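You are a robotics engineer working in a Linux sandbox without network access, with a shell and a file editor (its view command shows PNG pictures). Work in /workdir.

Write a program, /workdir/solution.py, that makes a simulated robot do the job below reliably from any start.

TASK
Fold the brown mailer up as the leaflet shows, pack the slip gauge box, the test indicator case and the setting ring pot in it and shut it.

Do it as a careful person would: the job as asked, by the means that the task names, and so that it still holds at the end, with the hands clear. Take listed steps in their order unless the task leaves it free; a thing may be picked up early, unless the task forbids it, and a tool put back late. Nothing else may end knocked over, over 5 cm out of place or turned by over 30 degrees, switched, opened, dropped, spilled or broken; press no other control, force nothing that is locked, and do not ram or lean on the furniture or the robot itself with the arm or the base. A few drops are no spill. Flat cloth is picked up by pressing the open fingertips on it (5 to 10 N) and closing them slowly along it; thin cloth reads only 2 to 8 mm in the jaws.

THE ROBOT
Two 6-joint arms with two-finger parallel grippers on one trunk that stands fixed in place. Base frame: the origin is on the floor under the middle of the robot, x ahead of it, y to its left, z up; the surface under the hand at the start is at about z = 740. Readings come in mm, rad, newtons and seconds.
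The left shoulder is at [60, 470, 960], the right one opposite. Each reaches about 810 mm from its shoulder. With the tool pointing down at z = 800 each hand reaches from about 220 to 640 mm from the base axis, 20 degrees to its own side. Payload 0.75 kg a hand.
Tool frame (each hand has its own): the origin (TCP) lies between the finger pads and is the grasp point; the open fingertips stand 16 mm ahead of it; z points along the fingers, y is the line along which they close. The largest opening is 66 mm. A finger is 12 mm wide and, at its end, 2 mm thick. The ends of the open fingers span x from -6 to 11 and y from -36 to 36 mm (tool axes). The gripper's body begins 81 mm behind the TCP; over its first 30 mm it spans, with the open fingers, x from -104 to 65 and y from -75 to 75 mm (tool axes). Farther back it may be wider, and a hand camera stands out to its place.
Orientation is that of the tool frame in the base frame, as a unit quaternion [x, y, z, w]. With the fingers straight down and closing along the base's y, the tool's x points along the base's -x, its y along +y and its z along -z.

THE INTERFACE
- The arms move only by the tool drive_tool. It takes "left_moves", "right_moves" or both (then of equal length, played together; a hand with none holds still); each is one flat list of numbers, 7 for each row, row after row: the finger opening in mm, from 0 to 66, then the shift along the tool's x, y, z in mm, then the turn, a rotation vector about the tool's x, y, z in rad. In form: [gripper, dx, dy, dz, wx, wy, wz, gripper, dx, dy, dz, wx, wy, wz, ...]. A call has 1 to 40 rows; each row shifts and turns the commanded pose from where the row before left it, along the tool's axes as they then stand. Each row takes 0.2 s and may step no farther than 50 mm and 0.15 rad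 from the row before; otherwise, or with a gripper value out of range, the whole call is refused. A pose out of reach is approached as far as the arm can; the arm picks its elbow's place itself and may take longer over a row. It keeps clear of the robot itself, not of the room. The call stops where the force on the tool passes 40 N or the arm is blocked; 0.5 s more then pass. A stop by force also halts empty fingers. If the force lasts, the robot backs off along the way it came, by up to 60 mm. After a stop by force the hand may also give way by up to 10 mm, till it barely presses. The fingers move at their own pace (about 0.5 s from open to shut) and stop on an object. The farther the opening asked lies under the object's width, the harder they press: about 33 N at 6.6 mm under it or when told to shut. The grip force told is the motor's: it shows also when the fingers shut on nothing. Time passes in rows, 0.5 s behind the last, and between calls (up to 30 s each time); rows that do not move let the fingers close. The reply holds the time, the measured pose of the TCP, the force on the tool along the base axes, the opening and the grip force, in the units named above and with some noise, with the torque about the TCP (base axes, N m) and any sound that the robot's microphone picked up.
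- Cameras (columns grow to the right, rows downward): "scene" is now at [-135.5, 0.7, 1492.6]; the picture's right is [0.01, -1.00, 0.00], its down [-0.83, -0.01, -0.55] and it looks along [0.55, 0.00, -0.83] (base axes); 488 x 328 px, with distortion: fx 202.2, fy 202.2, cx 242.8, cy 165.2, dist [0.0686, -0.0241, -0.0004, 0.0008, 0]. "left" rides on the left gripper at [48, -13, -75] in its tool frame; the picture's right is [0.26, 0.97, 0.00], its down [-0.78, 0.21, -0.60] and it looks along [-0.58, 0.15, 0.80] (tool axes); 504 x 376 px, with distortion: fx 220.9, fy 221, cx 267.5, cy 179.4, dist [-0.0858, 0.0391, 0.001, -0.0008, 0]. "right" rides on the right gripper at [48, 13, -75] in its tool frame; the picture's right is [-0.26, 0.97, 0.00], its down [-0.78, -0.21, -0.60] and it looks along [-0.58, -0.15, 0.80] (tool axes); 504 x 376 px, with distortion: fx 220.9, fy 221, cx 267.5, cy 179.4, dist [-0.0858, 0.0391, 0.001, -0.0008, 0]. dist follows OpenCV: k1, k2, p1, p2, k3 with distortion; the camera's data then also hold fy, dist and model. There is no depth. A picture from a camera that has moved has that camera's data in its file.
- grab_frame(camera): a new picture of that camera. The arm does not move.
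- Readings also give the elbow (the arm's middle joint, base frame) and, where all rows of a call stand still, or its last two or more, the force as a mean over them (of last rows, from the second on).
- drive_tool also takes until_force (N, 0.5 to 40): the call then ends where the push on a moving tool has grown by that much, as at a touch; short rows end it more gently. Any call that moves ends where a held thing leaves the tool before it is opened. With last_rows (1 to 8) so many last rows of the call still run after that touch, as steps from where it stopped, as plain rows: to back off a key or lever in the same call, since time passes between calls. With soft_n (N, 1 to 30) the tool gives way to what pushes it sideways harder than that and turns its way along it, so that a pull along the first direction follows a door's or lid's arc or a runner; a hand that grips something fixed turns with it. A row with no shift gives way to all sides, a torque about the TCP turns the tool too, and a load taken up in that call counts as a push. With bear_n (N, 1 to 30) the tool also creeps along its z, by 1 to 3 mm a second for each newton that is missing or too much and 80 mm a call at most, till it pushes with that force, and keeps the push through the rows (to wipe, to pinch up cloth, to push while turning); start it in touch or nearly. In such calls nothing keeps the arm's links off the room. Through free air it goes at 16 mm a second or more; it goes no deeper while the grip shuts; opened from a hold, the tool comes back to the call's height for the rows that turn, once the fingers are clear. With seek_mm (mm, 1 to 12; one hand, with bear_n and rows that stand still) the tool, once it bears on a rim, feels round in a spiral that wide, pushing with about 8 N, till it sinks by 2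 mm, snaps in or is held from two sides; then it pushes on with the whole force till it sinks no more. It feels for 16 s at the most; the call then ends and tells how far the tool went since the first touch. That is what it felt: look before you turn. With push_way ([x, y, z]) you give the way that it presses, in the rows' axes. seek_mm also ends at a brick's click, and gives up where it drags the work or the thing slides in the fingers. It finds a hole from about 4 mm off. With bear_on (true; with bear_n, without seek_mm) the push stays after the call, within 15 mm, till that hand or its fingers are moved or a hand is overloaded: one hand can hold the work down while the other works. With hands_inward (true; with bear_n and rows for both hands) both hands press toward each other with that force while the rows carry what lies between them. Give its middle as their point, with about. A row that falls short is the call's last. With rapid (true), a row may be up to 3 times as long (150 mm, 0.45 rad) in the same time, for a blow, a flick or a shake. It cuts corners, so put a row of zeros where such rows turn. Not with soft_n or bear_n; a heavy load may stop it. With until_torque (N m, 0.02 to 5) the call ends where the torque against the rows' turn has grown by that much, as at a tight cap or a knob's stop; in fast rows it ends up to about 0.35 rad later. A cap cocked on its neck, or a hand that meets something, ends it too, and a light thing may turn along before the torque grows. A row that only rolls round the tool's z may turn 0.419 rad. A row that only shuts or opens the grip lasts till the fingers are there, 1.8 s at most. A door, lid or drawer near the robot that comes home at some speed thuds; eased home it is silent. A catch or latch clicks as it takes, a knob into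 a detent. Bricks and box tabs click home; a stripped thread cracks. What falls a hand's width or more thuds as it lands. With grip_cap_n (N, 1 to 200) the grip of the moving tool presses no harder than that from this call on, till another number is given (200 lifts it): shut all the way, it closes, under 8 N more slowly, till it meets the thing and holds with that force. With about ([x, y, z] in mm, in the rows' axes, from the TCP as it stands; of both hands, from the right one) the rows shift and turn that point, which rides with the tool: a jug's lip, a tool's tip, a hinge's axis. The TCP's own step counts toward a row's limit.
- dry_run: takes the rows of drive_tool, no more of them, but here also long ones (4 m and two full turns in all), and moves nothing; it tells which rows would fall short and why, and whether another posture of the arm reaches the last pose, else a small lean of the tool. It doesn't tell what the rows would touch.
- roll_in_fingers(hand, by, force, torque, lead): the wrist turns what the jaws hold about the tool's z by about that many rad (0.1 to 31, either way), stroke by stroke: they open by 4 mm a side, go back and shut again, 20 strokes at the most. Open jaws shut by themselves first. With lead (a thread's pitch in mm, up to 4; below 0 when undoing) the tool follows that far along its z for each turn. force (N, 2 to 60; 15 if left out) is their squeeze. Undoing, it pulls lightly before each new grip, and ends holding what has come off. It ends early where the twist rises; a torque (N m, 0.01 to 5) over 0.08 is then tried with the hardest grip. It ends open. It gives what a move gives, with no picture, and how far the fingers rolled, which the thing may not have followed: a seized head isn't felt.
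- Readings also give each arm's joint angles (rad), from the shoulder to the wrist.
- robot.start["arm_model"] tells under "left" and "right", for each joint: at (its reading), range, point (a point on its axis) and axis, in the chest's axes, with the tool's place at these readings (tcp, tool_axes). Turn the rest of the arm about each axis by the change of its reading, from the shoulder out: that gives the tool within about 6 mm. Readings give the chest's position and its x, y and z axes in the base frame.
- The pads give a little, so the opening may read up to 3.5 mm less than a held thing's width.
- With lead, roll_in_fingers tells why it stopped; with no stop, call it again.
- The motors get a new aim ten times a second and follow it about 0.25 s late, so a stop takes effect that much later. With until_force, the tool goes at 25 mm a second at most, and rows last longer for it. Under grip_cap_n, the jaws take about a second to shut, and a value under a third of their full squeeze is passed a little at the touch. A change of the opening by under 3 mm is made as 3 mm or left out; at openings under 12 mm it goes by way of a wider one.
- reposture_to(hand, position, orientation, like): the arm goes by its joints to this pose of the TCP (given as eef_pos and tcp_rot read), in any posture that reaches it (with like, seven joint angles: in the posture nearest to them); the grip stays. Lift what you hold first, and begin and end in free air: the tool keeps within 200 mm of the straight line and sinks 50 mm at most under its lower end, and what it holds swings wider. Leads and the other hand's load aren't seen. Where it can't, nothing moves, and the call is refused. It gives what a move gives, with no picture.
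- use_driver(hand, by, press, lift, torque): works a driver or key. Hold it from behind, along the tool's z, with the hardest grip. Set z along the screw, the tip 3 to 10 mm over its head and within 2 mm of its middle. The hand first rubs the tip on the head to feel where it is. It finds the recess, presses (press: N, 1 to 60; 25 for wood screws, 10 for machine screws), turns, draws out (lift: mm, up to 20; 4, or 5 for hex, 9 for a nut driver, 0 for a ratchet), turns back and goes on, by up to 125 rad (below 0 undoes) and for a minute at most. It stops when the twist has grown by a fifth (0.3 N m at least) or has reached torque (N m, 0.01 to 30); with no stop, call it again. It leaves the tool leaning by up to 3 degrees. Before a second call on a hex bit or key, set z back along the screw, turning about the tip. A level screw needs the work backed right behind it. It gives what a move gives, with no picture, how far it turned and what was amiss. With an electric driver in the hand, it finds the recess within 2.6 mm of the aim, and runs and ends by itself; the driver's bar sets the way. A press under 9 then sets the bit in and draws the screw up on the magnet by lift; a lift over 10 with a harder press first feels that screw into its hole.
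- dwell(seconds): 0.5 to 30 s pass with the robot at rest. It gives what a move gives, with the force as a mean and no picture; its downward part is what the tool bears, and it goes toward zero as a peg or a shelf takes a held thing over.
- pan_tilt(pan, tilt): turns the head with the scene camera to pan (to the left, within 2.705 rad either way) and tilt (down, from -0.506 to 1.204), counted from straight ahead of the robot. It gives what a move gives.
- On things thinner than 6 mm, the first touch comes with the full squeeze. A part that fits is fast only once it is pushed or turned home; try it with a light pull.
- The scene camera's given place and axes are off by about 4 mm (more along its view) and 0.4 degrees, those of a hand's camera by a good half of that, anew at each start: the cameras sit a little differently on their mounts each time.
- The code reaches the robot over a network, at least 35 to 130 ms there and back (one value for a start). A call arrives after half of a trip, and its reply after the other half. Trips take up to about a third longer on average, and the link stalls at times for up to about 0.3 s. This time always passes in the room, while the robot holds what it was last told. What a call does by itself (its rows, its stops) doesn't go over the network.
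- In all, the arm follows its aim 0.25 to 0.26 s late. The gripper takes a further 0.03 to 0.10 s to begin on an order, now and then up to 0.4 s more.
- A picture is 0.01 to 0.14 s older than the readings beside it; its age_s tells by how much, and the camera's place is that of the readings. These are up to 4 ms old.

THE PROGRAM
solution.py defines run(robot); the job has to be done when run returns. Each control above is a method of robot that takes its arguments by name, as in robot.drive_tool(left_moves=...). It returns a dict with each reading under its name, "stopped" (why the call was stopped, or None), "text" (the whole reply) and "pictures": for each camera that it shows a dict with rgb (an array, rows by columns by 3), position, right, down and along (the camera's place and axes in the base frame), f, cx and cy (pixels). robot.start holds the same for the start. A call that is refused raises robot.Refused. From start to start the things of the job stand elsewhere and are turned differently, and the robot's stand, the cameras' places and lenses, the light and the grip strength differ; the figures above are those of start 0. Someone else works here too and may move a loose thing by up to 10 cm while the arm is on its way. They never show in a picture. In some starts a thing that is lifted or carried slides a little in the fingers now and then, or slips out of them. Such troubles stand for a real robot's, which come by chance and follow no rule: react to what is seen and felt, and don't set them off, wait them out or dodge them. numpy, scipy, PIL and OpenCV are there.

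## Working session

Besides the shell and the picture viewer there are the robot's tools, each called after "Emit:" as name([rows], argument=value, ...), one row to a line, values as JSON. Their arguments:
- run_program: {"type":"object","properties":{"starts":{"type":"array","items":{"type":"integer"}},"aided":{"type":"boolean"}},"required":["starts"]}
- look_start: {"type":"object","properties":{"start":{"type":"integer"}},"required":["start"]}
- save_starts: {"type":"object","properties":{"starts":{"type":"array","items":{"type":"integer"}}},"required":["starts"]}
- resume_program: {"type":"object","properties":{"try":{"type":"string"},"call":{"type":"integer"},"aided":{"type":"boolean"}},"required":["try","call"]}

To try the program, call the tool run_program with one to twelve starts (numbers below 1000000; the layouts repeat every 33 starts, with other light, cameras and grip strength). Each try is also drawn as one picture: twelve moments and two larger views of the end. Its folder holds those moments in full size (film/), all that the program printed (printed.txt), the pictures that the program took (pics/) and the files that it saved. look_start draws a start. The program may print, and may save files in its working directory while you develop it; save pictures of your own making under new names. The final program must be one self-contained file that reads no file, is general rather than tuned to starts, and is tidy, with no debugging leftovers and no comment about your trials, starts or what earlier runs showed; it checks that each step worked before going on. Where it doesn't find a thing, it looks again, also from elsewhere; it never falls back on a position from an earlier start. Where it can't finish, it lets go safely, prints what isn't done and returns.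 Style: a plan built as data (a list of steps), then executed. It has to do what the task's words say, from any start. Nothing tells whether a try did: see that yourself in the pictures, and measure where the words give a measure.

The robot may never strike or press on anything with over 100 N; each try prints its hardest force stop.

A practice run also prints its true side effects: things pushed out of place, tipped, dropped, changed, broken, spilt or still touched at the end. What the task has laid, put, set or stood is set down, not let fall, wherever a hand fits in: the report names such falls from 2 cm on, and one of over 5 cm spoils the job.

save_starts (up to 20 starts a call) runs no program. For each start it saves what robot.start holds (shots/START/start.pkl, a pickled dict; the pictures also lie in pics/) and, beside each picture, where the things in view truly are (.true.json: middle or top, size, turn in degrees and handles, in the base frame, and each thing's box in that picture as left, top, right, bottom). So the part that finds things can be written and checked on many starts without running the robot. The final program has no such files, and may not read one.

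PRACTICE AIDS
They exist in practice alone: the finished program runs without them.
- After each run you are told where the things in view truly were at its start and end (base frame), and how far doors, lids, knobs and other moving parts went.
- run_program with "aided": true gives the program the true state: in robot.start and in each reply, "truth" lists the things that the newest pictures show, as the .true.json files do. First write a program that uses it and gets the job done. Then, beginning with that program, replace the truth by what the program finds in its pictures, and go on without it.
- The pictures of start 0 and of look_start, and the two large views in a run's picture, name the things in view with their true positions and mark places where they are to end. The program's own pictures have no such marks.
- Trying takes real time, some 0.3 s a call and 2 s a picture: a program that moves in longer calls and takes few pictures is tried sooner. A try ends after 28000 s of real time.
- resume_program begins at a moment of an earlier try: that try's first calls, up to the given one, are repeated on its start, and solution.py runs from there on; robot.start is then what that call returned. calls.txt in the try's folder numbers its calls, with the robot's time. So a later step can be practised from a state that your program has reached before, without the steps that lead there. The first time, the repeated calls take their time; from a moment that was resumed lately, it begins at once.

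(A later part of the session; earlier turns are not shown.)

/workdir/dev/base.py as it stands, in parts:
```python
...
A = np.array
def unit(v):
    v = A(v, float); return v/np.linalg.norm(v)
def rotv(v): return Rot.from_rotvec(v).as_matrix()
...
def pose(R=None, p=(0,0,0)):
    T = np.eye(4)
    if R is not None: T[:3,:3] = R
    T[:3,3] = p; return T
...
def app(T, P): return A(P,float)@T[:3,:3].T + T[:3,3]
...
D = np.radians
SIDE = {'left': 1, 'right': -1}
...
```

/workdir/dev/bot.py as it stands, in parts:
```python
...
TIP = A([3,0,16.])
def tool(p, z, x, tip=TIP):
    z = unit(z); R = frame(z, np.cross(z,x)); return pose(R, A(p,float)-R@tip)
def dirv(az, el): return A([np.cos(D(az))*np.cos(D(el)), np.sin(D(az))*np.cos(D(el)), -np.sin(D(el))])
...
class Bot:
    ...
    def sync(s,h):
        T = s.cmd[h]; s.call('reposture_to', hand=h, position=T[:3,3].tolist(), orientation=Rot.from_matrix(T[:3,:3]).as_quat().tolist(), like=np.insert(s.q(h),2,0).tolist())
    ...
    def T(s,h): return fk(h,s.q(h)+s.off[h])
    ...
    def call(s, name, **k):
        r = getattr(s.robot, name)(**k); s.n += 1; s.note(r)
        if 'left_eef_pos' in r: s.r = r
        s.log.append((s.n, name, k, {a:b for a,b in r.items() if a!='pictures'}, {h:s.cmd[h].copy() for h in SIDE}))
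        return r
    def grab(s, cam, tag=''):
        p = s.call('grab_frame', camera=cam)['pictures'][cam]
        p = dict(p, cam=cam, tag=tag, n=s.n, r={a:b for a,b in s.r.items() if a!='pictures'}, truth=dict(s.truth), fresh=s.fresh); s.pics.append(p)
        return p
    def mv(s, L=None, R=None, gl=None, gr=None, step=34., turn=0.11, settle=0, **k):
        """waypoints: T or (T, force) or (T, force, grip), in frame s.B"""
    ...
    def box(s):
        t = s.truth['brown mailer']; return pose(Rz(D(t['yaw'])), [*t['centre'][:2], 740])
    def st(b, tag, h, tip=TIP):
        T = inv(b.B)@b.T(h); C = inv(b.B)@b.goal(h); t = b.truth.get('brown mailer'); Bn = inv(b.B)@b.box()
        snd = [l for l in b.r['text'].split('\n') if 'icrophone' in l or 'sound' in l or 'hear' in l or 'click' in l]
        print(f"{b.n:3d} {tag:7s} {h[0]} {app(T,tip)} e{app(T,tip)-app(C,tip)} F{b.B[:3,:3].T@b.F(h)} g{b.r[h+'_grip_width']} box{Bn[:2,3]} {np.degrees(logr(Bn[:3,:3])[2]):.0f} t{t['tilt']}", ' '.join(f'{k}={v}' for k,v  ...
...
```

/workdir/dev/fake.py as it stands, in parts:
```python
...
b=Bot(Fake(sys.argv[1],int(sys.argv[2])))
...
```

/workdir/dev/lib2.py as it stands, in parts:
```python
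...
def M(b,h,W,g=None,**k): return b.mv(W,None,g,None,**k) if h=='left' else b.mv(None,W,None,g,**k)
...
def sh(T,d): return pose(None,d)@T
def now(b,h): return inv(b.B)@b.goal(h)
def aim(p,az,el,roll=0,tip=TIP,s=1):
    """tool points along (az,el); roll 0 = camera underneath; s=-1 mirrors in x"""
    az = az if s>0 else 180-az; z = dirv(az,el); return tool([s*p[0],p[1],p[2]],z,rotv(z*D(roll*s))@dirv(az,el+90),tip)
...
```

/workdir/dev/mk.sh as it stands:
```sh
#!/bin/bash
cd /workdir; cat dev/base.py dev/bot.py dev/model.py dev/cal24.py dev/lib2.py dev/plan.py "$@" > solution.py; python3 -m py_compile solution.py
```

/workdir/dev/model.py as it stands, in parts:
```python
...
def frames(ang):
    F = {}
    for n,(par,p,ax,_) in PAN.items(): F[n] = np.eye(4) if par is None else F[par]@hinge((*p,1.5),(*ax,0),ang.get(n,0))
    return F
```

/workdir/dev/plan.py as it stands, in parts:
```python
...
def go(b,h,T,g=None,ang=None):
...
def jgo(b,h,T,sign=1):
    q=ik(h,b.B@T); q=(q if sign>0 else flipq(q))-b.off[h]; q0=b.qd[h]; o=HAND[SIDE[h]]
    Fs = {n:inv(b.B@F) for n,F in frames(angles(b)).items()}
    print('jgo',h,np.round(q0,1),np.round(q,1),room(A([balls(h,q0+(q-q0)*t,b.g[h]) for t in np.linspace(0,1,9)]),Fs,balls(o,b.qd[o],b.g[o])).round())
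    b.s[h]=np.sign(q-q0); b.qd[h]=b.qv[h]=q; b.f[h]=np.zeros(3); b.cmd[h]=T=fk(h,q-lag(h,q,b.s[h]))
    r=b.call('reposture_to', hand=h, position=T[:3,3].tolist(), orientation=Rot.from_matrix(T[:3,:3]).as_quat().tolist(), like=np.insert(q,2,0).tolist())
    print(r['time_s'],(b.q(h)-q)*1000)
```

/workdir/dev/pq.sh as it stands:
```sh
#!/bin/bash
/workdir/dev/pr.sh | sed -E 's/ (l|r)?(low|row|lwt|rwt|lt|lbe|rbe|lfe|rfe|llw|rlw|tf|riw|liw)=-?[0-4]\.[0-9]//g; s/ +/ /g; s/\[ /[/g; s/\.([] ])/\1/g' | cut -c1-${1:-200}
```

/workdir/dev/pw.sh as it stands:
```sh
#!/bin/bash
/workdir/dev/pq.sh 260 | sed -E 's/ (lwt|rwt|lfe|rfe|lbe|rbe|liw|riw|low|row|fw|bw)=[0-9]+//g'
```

```bash
cd /workdir; dev/pw.sh | grep -v -E 'jgo|^[0-9]|array'
```

```text
/workdir/runs/060_start24
 9 hold l [-74.5 57.9 115.1] e[0.5 0.4 0.1] F[1.6 1.2 8.4] g2.0 box[0 0] 0 t0 
 12 pinch r [5 58 176] e[0 0.1 0 ] F[0.1 0.7 3.8] g2.0 box[0 0] 0 t0 
 13 p92 r [4.1 44.3 164.1] e[-0.9 -1.4 0.4] F[-0.3 1.4 0.6] g2.3 box[0 1] 0 t0 tf=89 
 15 p54 r [4 47.2 171.6] e[-1 -0.9 0.4] F[-4.6 1 0 ] g2.0 box[0 1] 0 t0 tf=54 
 17 off r [4.6 0.9 205.6] e[-0.4 -0.5 0.1] F[-3.8 2 -1.2] g30.0 box[0 1] 0 t0 tf=51 
 30 pinch l [-98.4 59.2 113.9] e[0.6 1.3 0.9] F[-2 -2.2 1.7] g2.0 box[1 0] 0 t0 tf=51 
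 30 r [98.5 58.1 113.4] e[-0.5 0.2 0.4] F[1.4 -2 1.6] g2.0 box[1 0] 0 t0 tf=51 
 31 L32 l [-98 25.1 105.6] e[1 -1.7 1.1] F[0.4 0.7 1.3] g2.0 box[1 0] 0 t0 lt=29 
 32 L10 l [-98.3 47.6 112.9] e[0.7 -0.1 0.7] F[-1.1 -3 5.7] g2.0 box[1 0] 0 t0 lt=10 
 33 p35 l [-96.1 41.4 111.9] e[0.7 0.5 0.8] F[1.1 1.4 -1 ] g2.0 box[1 1] 0 t0 lt=10 rlw=34 llw=33 
 34 p88 l [-86.2 35.4 111 ] e[1.2 -0.5 0.7] F[-2.3 -0.2 1.7] g2.0 box[0 1] 0 t0 lt=10 rlw=87 llw=87 
 35 p48 l [-94.1 40.1 111.8] e[0.9 1.2 1 ] F[1.4 0.5 -4.8] g2.0 box[0 2] 0 t0 lt=10 rlw=48 llw=48 
 37 off l [-133.5 49.9 113.7] e[-0.5 0.2 1.2] F[-1.7 -2.8 1.3] g24.2 box[0 2] 0 t0 lt=10 rlw=43 llw=42 
 38 w90 l [-87.6 33.6 123.3] e[0.9 -1.4 1.2] F[-3.5 -2.4 1.7] g39.0 box[0 0] 1 t0 lt=9 tf=51 rlw=93 llw=93 
 39 w112 l [-76.5 36.4 124 ] e[0 1.7 1.9] F[-3.5 -2.5 2.3] g34.3 box[0 0] 0 t0 lt=8 tf=51 rlw=111 llw=114 
 40 L25 l [-73.1 13.7 111.4] e[3.4 -4.3 -2.6] F[-0.1 3.5 -2.2] g34.3 box[0 -1] 0 t0 lt=21 tf=51 rlw=114 llw=116 
 41 L46 l [-72.2 -4.6 96.6] e[4.4 -3.8 0.6] F[-0.2 1 3.5] g34.3 box[0 -3] 0 t0 lt=39 rlw=115 llw=116 
 43 Rout r [136.4 4.3 100.7] e[-0.6 2.2 1.7] F[-1.5 2.4 -3.3] g38.2 box[1 -3] 1 t0 lt=38 tf=51 rlw=86 llw=115 
 45 A r [21.4 0.7 118.3] e[1.4 2.9 3 ] F[-2.7 4.1 1 ] g0.0 box[2 -5] 1 t0 lt=40 tf=51 rlw=86 llw=115 
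 47 Lout l [-136.7 3.8 101.6] e[0.3 2 1.5] F[0.8 1.7 -3.3] g38.2 box[2 -5] 1 t0 lt=40 tf=51 rlw=86 llw=86 
 49 L55 r [21.4 -6.1 111.7] e[1.4 4.9 6.4] F[-0.6 2.3 3.5] g0.0 box[3 -6] 0 t0 lt=46 tf=51 rlw=87 llw=87 
 50 t80 l [-28.8 -51.6 95.8] e[-3.8 5.5 0.1] F[-2.3 -1.8 3.4] g0.0 box[3 5] -4 t0 lt=52 tf=84 rlw=88 llw=88 
 51 t100 l [-30.7 -40.3 87.2] e[-5.7 7.6 -1.2] F[-3 -4.6 3 ] g0.0 box[5 16] -9 t0 lt=56 tf=84 rlw=88 llw=88 
 52 t114 l [-30.7 -31.7 85.2] e[-5.7 8.5 -0.2] F[-4 -4 1.5] g0.0 box[12 23] -15 t0 lt=61 tf=73 rlw=88 llw=88 
 53 L62 r [21.8 -15.8 94.8] e[1.8 0.9 -1.8] F[-0.3 3.6 2.2] g0.0 box[14 24] -17 t0 lt=67 tf=68 rlw=88 llw=88 
 54 L68 r [21.7 -19.5 86.8] e[1.7 1.2 -1.8] F[-0.1 2.4 2.4] g0.0 box[14 24] -17 t0 lt=73 tf=58 rlw=88 llw=88 
 55 L72 r [21.9 -21.9 82 ] e[1.9 0.9 -1.2] F[0.2 2.7 2.8] g0.0 box[14 24] -17 t0 lt=76 tf=53 rlw=88 llw=88 
 56 away l [-44.1 -90.5 108.5] e[0.9 0.9 0.4] F[3.4 1.1 -1.5] g0.0 box[14 24] -17 t0 lt=76 tf=51 rlw=88 llw=88 
 57 L80 r [22.3 -24.9 70.8] e[2.3 1.2 -0.9] F[-1 2.2 2.9] g0.0 box[14 24] -17 t0 lt=82 tf=51 rlw=88 llw=88 
 58 L86 r [21.9 -25.7 64.3] e[1.9 1.8 1.4] F[3.1 0.4 9.2] g0.0 box[14 24] -17 t0 lt=86 tf=41 rlw=89 llw=89 
 59 L90 r [21.9 -25.4 62.8] e[1.9 2.4 5.7] F[7.1 -3.8 19.7] g0.0 box[14 24] -17 t0 lt=87 tf=30 rlw=89 llw=89 
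 60 L90 r [21.6 -25.3 62.5] e[1.6 2.5 5.5] F[5.1 -2.4 22.5] g0.0 box[13 24] -17 t0 lt=87 tf=29 rlw=89 llw=89 
 64 end r [20 -24.7 140.2] e[-0 2.2 3.2] F[-0.6 0.6 -1.9] g0.0 box[13 24] -17 t0 lt=60 tf=41 rlw=88 llw=88 
```

```bash
cd /workdir
cat > dev/s7.py <<'E'
def tuck_in(b):
    b.B=b.box(); w=b.now('back wall',90); L0=b.now('lid',58); t0=b.now('tuck flap',50); I=np.interp
    def Bb(L,t,off=0,r=35,Ml=0,Mt=0):
        F=frames(dict(bw=w,lid=L,tuck=t))['tuck']; fn=Mt/r; ft=(Ml-fn*(r+109.5*np.cos(D(t))))/(109.5*np.sin(D(t)))
        return aim(app(F,(0,219+r,-off)),55,38,0),F[:3,2]*fn+F[:3,1]*np.clip(ft,0,.5*fn)
    S=lambda y,z: pose(rotv([D(-12),0,0])@aim((0,0,0),180,68,90)[:3,:3],(0,y,z))@pose(None,-TIP)
    go(b,'right',S(85,110),50); go(b,'left',Bb(L0,t0,30)[0],0); M(b,'right',[S(72,28),S(63,28)],step=15); b.st('stop','right')
    P=[(L0,t0,35),(L0,65,35),(L0,80,35),(L0,92,35),(L0,104,35),(L0+1,113,35),(64,113,34),(68,110,29),(72,106,24)]
    for ii in ((0,1,2),(3,4),(5,),(6,),(7,),(8,)):
        W=[Bb(L,t,0,r,I(L,[L0,72],[0,150]),I(t,[t0,90],[0,160])) for L,t,r in (P[i] for i in ii)]
        b.mv(W,[(S(63,28),(0,-max(0,f[1]-1),0)) for _,f in W],step=10); b.st(f't{P[ii[-1]][1]}','left')
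    b.mv([Bb(72,98,0,24),sh(Bb(72,98,0,24)[0],[-20,-40,40])],S(75,28)); b.st('away','left'); M(b,'right',S(85,110)); b.grab('left'); b.B=b.box()
    def Aa(L,off=0,f=0):
        F=frames(dict(bw=w,lid=L))['lid']; return aim(app(F,(0,109.5+88,-off)),55,60,0),F[:3,2]*f
    go(b,'left',Aa(70,25)[0]); M(b,'left',Aa(70))
    for L,f in ((80,4),(86,5),(90,8),(90,14)): M(b,'left',Aa(L,0,f),settle=2); b.st(f'L{L}','left')
    b.call('dwell',seconds=8); M(b,'left',[Aa(90,0,0),Aa(90,80,0)]); b.grab('right'); b.grab('left'); b.call('dwell',seconds=10); b.st('end','left')
E
cat > dev/e32.py <<'E'
def main(b):
    b.sync('left'); b.sync('right'); b.grab('right'); b.grab('left'); b.B = b.box()
    for h,s in zip(SIDE,(-1,1)): M(b,h,sh(now(b,h),[s*90,0,50])); jgo(b,h,aim((200,30,180),170,70,0,s=s))
    tuck_in(b)
E
dev/mk.sh dev/s5.py dev/s6.py dev/s7.py dev/e32.py; python3 dev/fake.py 060_start24 63
```

```text
ok 31 calls ['jgo left [ 1.1  0.1  2.3  1.4 -0.4 -1. ] [ 0.5  0.6  1.2  0.3  1.3 -1.3] [ 78.  74.  79.  68.  68.  84.  93. 110. 141.]', 'jgo right [ 0.6  0.2  2.  -2.1 -0.9  1.4] [ 0.5  0.   2.   0.3  0.8 -0.7] [ 88. 126. 171. 181. 188. 190. 176. 147. 141.]', 'singular 20 left [1.08, 0.32, 2.01, -1.89, 0.11, 2.02]', 'singular 20 left [1.08, 0.32, 2.0, -1.73, 0.1, 1.85]', 'singular 20 left [1.07, 0.32, 1.98, -1.55, 0.1, 1.67]']
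```

```bash
cd /workdir; sed -i 's/-off)),55,38,0)/-off)),108,42,0)/; s/-off)),55,60,0)/-off)),55,70,0)/' dev/s7.py; dev/mk.sh dev/s5.py dev/s6.py dev/s7.py dev/e32.py; python3 dev/fake.py 060_start24 63
```

```text
ok 31 calls ['jgo left [ 1.1  0.1  2.3  1.4 -0.4 -1. ] [ 0.5  0.6  1.2  0.3  1.3 -1.3] [ 78.  74.  79.  68.  68.  84.  93. 110. 141.]', 'jgo right [ 0.6  0.2  2.  -2.1 -0.9  1.4] [ 0.5  0.   2.   0.3  0.8 -0.7] [ 88. 126. 171. 181. 188. 190. 176. 147. 141.]']
```

Emit:
resume_program(try="060_start24", call=335, aided=true)

```text
start 24: the program ran to its end; ended at 779 s after 31 calls; force stops 0; side effects: parcel tray was pushed out of place; picture: runs/061_start24/film.png
truly, at the start (base frame, mm): brown mailer middle [348.0, -96.0, 741.0], turned -87.0 degrees; slip gauge box middle [553.0, 241.0, 754.0], turned -89.0 degrees; brown mailer inside top [352.0, -96.0, 743.0], turned -87.0 degrees; test indicator case middle [473.0, 246.0, 754.0], turned -98.0 degrees; setting ring pot middle [395.0, 250.0, 754.0], turned -93.0 degrees; outgoing tray middle [473.0, 246.0, 747.0], turned -93.0 degrees; red banana plug middle [552.0, 345.0, 746.0], turned -90.0 degrees; red banana plug middle [552.0, 385.0, 746.0], turned -90.0 degrees; yellow banana plug middle [552.0, 430.0, 746.0], turned -90.0 degrees; brown mailer front wall middle [265.0, -99.0, 741.0], turned to 0.0 degrees (shut 90.0, open 0.0); brown mailer left front ear middle [261.0, 20.0, 741.0], turned to -0.0 degrees (shut 90.0, open 0.0); brown mailer left outer wall middle [342.0, 29.0, 741.0], turned to -0.0 degrees (shut 90.0, open 0.0); brown mailer left inner wall middle [340.0, 88.0, 741.0], turned to 0.0 degrees (shut 90.0, open 0.0); brown mailer left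 wall top middle [341.0, 59.0, 741.0], turned to 0.0 degrees (shut 90.0, open 0.0); brown mailer right front ear middle [272.0, -219.0, 741.0], turned to -0.0 degrees (shut 90.0, open 0.0); brown mailer back wall middle [431.0, -92.0, 741.0], turned to -0.0 degrees (shut 90.0, open 0.0)
truly, at the end (base frame, mm): brown mailer tuck flap middle [354.0, -6.0, 835.0], turned to 51.4 degrees (shut 90.0, open 0.0); brown mailer lid middle [420.0, -29.0, 819.0], turned to 61.6 degrees (shut 90.0, open 0.0); brown mailer back wall middle [467.0, -46.0, 768.0], turned to 91.4 degrees (shut 90.0, open 0.0); brown mailer front wall middle [362.0, -9.0, 768.0], turned to 91.0 degrees (shut 90.0, open 0.0); brown mailer left lid wing middle [440.0, 57.0, 803.0], turned to 87.9 degrees (shut 90.0, open 0.0); brown mailer right lid wing middle [382.0, -109.0, 803.0], turned to 87.9 degrees (shut 90.0, open 0.0); brown mailer left wall top middle [446.0, 63.0, 795.0], turned to 79.9 degrees (shut 90.0, open 0.0); brown mailer right wall top middle [383.0, -117.0, 795.0], turned to 80.2 degrees (shut 90.0, open 0.0); brown mailer left inner wall middle [445.0, 59.0, 770.0], turned to 99.2 degrees (shut 90.0, open 0.0); brown mailer right inner wall middle [384.0, -113.0, 770.0], turned to 99.0 degrees (shut 90.0, open 0.0); brown mailer left outer wall middle [447.0, 66.0, 768.0], turned to 89.6 degrees (shut 90.0, open 0.0); brown mailer right outer wall middle [382.0, -120.0, 768.0], turned to 89.6 degrees (shut 90.0, open 0.0); leaflet middle [809.0, -54.0, 873.0], turned -72.0 degrees; outgoing tray middle [356.0, 331.0, 747.0], turned -90.0 degrees; black banana plug middle [552.0, -465.0, 746.0], turned -90.0 degrees
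truly, parts that move: brown mailer front wall turns from 90 (shut) to 0 (open) degrees: 0 at the start, 0 to 91.5 on the way, 91 at the end; brown mailer left front ear turns from 90 (shut) to 0 (open) degrees: -0 at the start, -0 to -0 on the way, -0 at the end; brown mailer left outer wall turns from 90 (shut) to 0 (open) degrees: -0 at the start, -0 to 89.6 on the way, 89.6 at the end; brown mailer left inner wall turns from 90 (shut) to 0 (open) degrees: 0 at the start, 0 to 99.2 on the way, 99.2 at the end; brown mailer left wall top turns from 90 (shut) to 0 (open) degrees: 0 at the start, 0 to 79.9 on the way, 79.9 at the end; brown mailer right front ear turns from 90 (shut) to 0 (open) degrees: -0 at the start, -0 to -0 on the way, -0 at the end; brown mailer back wall turns from 90 (shut) to 0 (open) degrees: -0 at the start, -0 to 91.5 on the way, 91.4 at the end; brown mailer lid turns from 90 (shut) to 0 (open) degrees: 0.2 at the start, -0.3 to 87.1 on the way, 61.6 at the end
```

```bash
cd /workdir; dev/pw.sh | grep -v -E 'jgo|^[0-9]|array'
```

```text
/workdir/runs/061_start24
 11 stop r [1 65.4 27.4] e[1 2.4 -0.6] F[-5.3 4.1 -2.1] g50.3 box[0 0] 0 t0 tf=41 lt=60 rlw=88 llw=88 
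 12 t80 l [-0.8 -64.4 79.7] e[-0.8 -0.5 -1.2] F[-4.1 -6.6 3.4] g0.0 box[0 0] 0 t0 tf=78 lt=62 rlw=88 llw=88 
 13 t104 l [1.3 -52.7 73.4] e[1.3 -1.6 -0.4] F[-3.7 -8.3 2.9] g0.0 box[-1.2 0.7] -2 t0 tf=102 lt=63 rlw=88 llw=88 
 14 t113 l [-3.9 -43.7 70.4] e[-3.9 2.4 -0.4] F[-3.4 -6.1 1 ] g0.0 box[-2.2 0.4] -3 t0 tf=117 lt=55 rlw=88 llw=88 
 15 t113 l [-5 -41 67.5] e[-5 5.8 1.4] F[-1.9 -3.5 2.5] g0.0 box[-1.9 -0.6] -3 t0 tf=118 lt=53 rlw=88 llw=88 
 16 t110 l [-6.9 -41.5 64.7] e[-6.9 7.6 0.6] F[0.7 -2.6 2.3] g0.0 box[-3.2 -3.1] -4 t0 tf=120 lt=53 rlw=88 llw=88 
 17 t106 l [-7.9 -41.9 63.3] e[-7.9 9.6 1.5] F[-0.2 -2.6 1.6] g0.0 box[-4.9 -7.8] -4 t0 tf=124 lt=53 rlw=88 llw=88 
 18 away l [-18.9 -94.4 101.9] e[1.1 0.4 -0.4] F[3.6 1.7 -2.2] g0.0 box[-2.9 -0.9] -2 t0 tf=67 lt=53 rlw=88 llw=88 
 23 L80 l [-2.8 -31.5 65.8] e[-2.8 0.1 -3.3] F[0.9 2.1 2.9] g0.0 box[0 0] 0 t0 tf=66 lt=83 rlw=89 llw=89 
 24 L86 l [-2.8 -31.7 61.4] e[-2.8 0.9 1.4] F[-1.1 -1 9.8] g0.0 box[0 0] 0 t0 tf=51 lt=86 rlw=89 llw=89 
 25 L90 l [-2 -30.8 60.1] e[-2 2 6.2] F[-3.7 -5.2 18.3] g0.0 box[0.9 0.3] 0 t0 tf=41 lt=87 rlw=89 llw=89 
 26 L90 l [-2.1 -31 59.7] e[-2.1 1.9 5.8] F[-1.7 -2.7 20.8] g0.0 box[0.9 0.3] 0 t0 tf=38 lt=87 rlw=89 llw=89 
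 31 end l [0.7 -33.7 137.8] e[0.7 1 4 ] F[0.6 0.7 -1.7] g0.0 box[0.9 0.3] 0 t0 tf=51 lt=62 rlw=88 llw=88 
```

```bash
cd /workdir
cat > dev/s7.py <<'E'
def tuck_in(b):
    b.B=b.box(); w=b.now('back wall',90); L0=b.now('lid',58); t0=b.now('tuck flap',50); I=np.interp
    def K(L,t,rt=32,rl=32,off=0,Ml=0,Mt=0):
        F=frames(dict(bw=w,lid=L,tuck=t)); p=app(F['tuck'],(0,219+rt,0)); q=app(F['lid'],(0,219-rl,0)); y=unit(q-p); z=A([0,y[2],-y[1]])
        fn=Mt/rt; fl=max(0,(Ml-fn*(rt+109.5*np.cos(D(t))))/(109.5-rl))
        return tool((p+q)/2-off*z,z,(-1,0,0)),F['tuck'][:3,2]*fn+F['lid'][:3,2]*fl,min(66,np.linalg.norm(q-p))
    S=lambda y,z: pose(rotv([D(-12),0,0])@aim((0,0,0),180,68,90)[:3,:3],(0,y,z))@pose(None,-TIP)
    go(b,'right',S(85,110),50); W=K(L0,t0,off=25); go(b,'left',W[0],W[2]); M(b,'right',[S(72,28),S(62,28)],step=15); b.st('stop','right')
    P=[(L0,t0,32,32),(L0,65,32,32),(L0,80,32,32),(L0,92,32,32),(L0,104,32,32),(L0+1,114,32,32),(65,114,30,32),(70,110,25,32),(74,105,20,32)]
    for ii in ((0,1,2),(3,4),(5,),(6,),(7,),(8,)):
        W=[K(*P[i],0,I(P[i][0],[L0,72],[80,220]),I(P[i][1],[t0,90],[0,160])) for i in ii]
        b.mv(W,S(62,28),step=10); b.st(f't{P[ii[-1]][1]}','left')
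    def Aa(L,g,off=0,f=0,el=70):
        F=frames(dict(bw=w,lid=L))['lid']; z=dirv(90,el); T=tool((0,0,0),z,(-1,0,0)); tip=A([3,g/2*np.sign(T[1,1]),16])
        return tool(app(F,(0,219-30,-off)),z,(-1,0,0),tip),F[:3,2]*f,g
    b.mv([Aa(74,50,0,2.5),Aa(76,60,0,3,80)],S(75,28)); b.st('away','left')
    for L,f in ((82,4),(87,5),(90,8),(90,12)): M(b,'left',Aa(L,60,0,f,80),settle=2); b.st(f'L{L}','left')
    b.call('dwell',seconds=8); b.mv([Aa(90,60,0,0,80),Aa(90,60,80,0,80)],S(85,110)); b.grab('right'); b.grab('left'); b.call('dwell',seconds=10); b.st('end','left')
E
dev/mk.sh dev/s5.py dev/s6.py dev/s7.py dev/e32.py; python3 dev/fake.py 060_start24 63
```

```text
Traceback (most recent call last):
  File "/workdir/dev/fake.py", line 30, in <module>
    with contextlib.redirect_stdout(o): main(b)
                                        ~~~~^^^
  File "<string>", line 418, in main
  File "<string>", line 404, in tuck_in
  File "<string>", line 281, in go
RuntimeError: go: unreachable left None
 9
```

```bash
cd /workdir; python3 - <<'E'
s=open('/workdir/dev/s7.py').read()
s=s.replace("z=A([0,y[2],-y[1]])","z=A([.3,y[2],-y[1]])").replace("z=dirv(90,el);","z=dirv(90,el)+[.3,0,0];")
open('/workdir/dev/s7.py','w').write(s)
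E
dev/mk.sh dev/s5.py dev/s6.py dev/s7.py dev/e32.py; python3 dev/fake.py 060_start24 63
```

```text
ok 27 calls ['jgo left [ 1.1  0.1  2.3  1.4 -0.4 -1. ] [ 0.5  0.6  1.2  0.3  1.3 -1.3] [ 78.  74.  79.  68.  68.  84.  93. 110. 141.]', 'jgo right [ 0.6  0.2  2.  -2.1 -0.9  1.4] [ 0.5  0.   2.   0.3  0.8 -0.7] [ 88. 126. 171. 181. 188. 190. 176. 147. 141.]']
```

Emit:
resume_program(try="060_start24", call=335, aided=true)

```text
start 24: the program ran to its end; ended at 769 s after 27 calls; force stops 0; side effects: parcel tray was pushed out of place; picture: runs/062_start24/film.png
truly, at the start (base frame, mm): brown mailer middle [348.0, -96.0, 741.0], turned -87.0 degrees; slip gauge box middle [553.0, 241.0, 754.0], turned -89.0 degrees; brown mailer inside top [352.0, -96.0, 743.0], turned -87.0 degrees; test indicator case middle [473.0, 246.0, 754.0], turned -98.0 degrees; setting ring pot middle [395.0, 250.0, 754.0], turned -93.0 degrees; outgoing tray middle [473.0, 246.0, 747.0], turned -93.0 degrees; red banana plug middle [552.0, 345.0, 746.0], turned -90.0 degrees; red banana plug middle [552.0, 385.0, 746.0], turned -90.0 degrees; yellow banana plug middle [552.0, 430.0, 746.0], turned -90.0 degrees; brown mailer front wall middle [265.0, -99.0, 741.0], turned to 0.0 degrees (shut 90.0, open 0.0); brown mailer left front ear middle [261.0, 20.0, 741.0], turned to -0.0 degrees (shut 90.0, open 0.0); brown mailer left outer wall middle [342.0, 29.0, 741.0], turned to -0.0 degrees (shut 90.0, open 0.0); brown mailer left inner wall middle [340.0, 88.0, 741.0], turned to 0.0 degrees (shut 90.0, open 0.0); brown mailer left wall top middle [341.0, 59.0, 741.0], turned to 0.0 degrees (shut 90.0, open 0.0); brown mailer right front ear middle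 [272.0, -219.0, 741.0], turned to -0.0 degrees (shut 90.0, open 0.0); brown mailer back wall middle [431.0, -92.0, 741.0], turned to -0.0 degrees (shut 90.0, open 0.0)
truly, at the end (base frame, mm): brown mailer tuck flap middle [365.0, -7.0, 838.0], turned to 40.6 degrees (shut 90.0, open 0.0); brown mailer lid middle [431.0, -35.0, 819.0], turned to 61.8 degrees (shut 90.0, open 0.0); brown mailer back wall middle [476.0, -55.0, 768.0], turned to 91.4 degrees (shut 90.0, open 0.0); brown mailer front wall middle [374.0, -11.0, 768.0], turned to 91.1 degrees (shut 90.0, open 0.0); brown mailer right lid wing middle [387.0, -112.0, 803.0], turned to 87.9 degrees (shut 90.0, open 0.0); brown mailer left lid wing middle [456.0, 49.0, 803.0], turned to 87.9 degrees (shut 90.0, open 0.0); brown mailer left wall top middle [462.0, 55.0, 795.0], turned to 79.9 degrees (shut 90.0, open 0.0); brown mailer right wall top middle [388.0, -120.0, 795.0], turned to 80.2 degrees (shut 90.0, open 0.0); brown mailer left inner wall middle [461.0, 51.0, 770.0], turned to 99.2 degrees (shut 90.0, open 0.0); brown mailer right inner wall middle [389.0, -117.0, 770.0], turned to 99.0 degrees (shut 90.0, open 0.0); brown mailer left outer wall middle [464.0, 58.0, 768.0], turned to 89.6 degrees (shut 90.0, open 0.0); brown mailer right outer wall middle [386.0, -123.0, 768.0], turned to 89.6 degrees (shut 90.0, open 0.0); leaflet middle [809.0, -54.0, 873.0], turned -72.0 degrees; outgoing tray middle [356.0, 331.0, 747.0], turned -90.0 degrees; black banana plug middle [552.0, -465.0, 746.0], turned -90.0 degrees
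truly, parts that move: brown mailer front wall turns from 90 (shut) to 0 (open) degrees: 0 at the start, 0 to 91.5 on the way, 91.1 at the end; brown mailer left front ear turns from 90 (shut) to 0 (open) degrees: -0 at the start, -0 to -0 on the way, -0 at the end; brown mailer left outer wall turns from 90 (shut) to 0 (open) degrees: -0 at the start, -0 to 89.6 on the way, 89.6 at the end; brown mailer left inner wall turns from 90 (shut) to 0 (open) degrees: 0 at the start, 0 to 99.2 on the way, 99.2 at the end; brown mailer left wall top turns from 90 (shut) to 0 (open) degrees: 0 at the start, 0 to 79.9 on the way, 79.9 at the end; brown mailer right front ear turns from 90 (shut) to 0 (open) degrees: -0 at the start, -0 to -0 on the way, -0 at the end; brown mailer back wall turns from 90 (shut) to 0 (open) degrees: -0 at the start, -0 to 91.4 on the way, 91.4 at the end; brown mailer tuck flap turns from 90 (shut) to 0 (open) degrees: 40.6 at the start, 30.2 to 76.4 on the way, 40.6 at the end
```

```bash
cd /workdir; dev/pw.sh | grep -v -E 'jgo|^[0-9]|array'
```

```text
/workdir/runs/062_start24
 11 stop r [0.8 64.7 28.1] e[0.8 2.7 0.1] F[-4.3 4.6 -1.6] g50.3 box[-0.7 -1.2] 0 t0 tf=41 lt=60 rlw=88 llw=88 
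 12 t80 l [-2.4 -34.8 86.3] e[-2.4 2.2 -1.8] F[3.3 2.1 0.3] g51.1 box[-0.3 1 ] -1 t0 tf=61 lt=70 rlw=88 llw=88 
 13 t104 l [-3.8 -27.9 83.7] e[-3.8 3.3 -1.2] F[2.2 -1 0.3] g42.5 box[2.2 10.1] -5 t0 tf=72 lt=73 rlw=88 llw=88 
 14 t114 l [-2.5 -27.9 80 ] e[-2.5 1.1 -2.9] F[1.9 -1.8 0.8] g38.2 box[3.5 12.6] -5 t0 tf=76 lt=75 rlw=88 llw=88 
 15 t114 l [-2.3 -29.4 75.3] e[-2.3 1.4 -2.3] F[1.7 -1.5 1.2] g36.3 box[3.5 12.6] -6 t0 tf=76 lt=77 rlw=88 llw=88 
 16 t110 l [-3.1 -31.4 70.7] e[-3.1 2.2 -1.8] F[-2 -5.9 2 ] g35.9 box[3.5 12.6] -6 t0 tf=69 lt=79 rlw=88 llw=88 
 17 t105 l [-6.8 -30.5 66.4] e[-6.8 5.3 -2.4] F[-2.2 -6.9 1.7] g36.3 box[1.3 12.9] -6 t0 tf=69 lt=81 rlw=88 llw=88 
 18 away l [-1.9 -50.8 65.6] e[-1.9 0.8 -2.5] F[-3 -1.3 2.3] g60.5 box[-0.3 11.4] -6 t0 tf=51 lt=80 rlw=88 llw=88 
 19 L82 l [-1.9 -51.9 56.7] e[-1.9 1.2 -3.2] F[0.7 1.2 2.8] g60.1 box[-0.3 11.4] -6 t0 tf=51 lt=85 rlw=89 llw=89 
 20 L87 l [-1.7 -51.4 54.6] e[-1.7 2.4 1.7] F[-2.8 -3 11.2] g59.7 box[0.6 11.7] -6 t0 tf=41 lt=86 rlw=89 llw=89 
 21 L90 l [-1.5 -50.5 54 ] e[-1.5 3.3 5.2] F[-4.8 -5.3 17.8] g59.7 box[0.6 11.7] -6 t0 tf=32 lt=88 rlw=89 llw=89 
 22 L90 l [-1.6 -50.7 53.8] e[-1.6 3.2 5 ] F[-3.8 -5.2 19.4] g60.1 box[0.6 11.7] -6 t0 tf=32 lt=88 rlw=89 llw=89 
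 27 end l [-0.2 -54.5 132 ] e[-0.2 1.3 3.2] F[0.1 0.3 -1.8] g60.1 box[0.6 11.7] -6 t0 tf=41 lt=62 rlw=88 llw=88 
```

```bash
cd /workdir; ls; ls dev
```

```text
__pycache__
dev
pics
runs
shots
solution.py
start0
base.py
bot.py
cal24.py
coll.py
e1.py
e10.py
e11.py
e12.py
e13.py
e14.py
e15.py
e16.py
e17.py
e18.py
e19.py
e2.py
e20.py
e21.py
e22.py
e23.py
e24.py
e25.py
e26.py
e27.py
e28.py
e29.py
e3.py
e30.py
e31.py
e32.py
e4.py
e5.py
e6.py
e7.py
e8.py
e9.py
fake.py
flat.py
lg.py
lib1.py
lib2.py
mk.sh
model.py
mont.py
plan.py
pq.sh
pr.sh
pw.sh
s1.py
s1a.py
s2.py
s3.py
s4.py
s5.py
s6.py
s7.py
tr.py
txt.py
```

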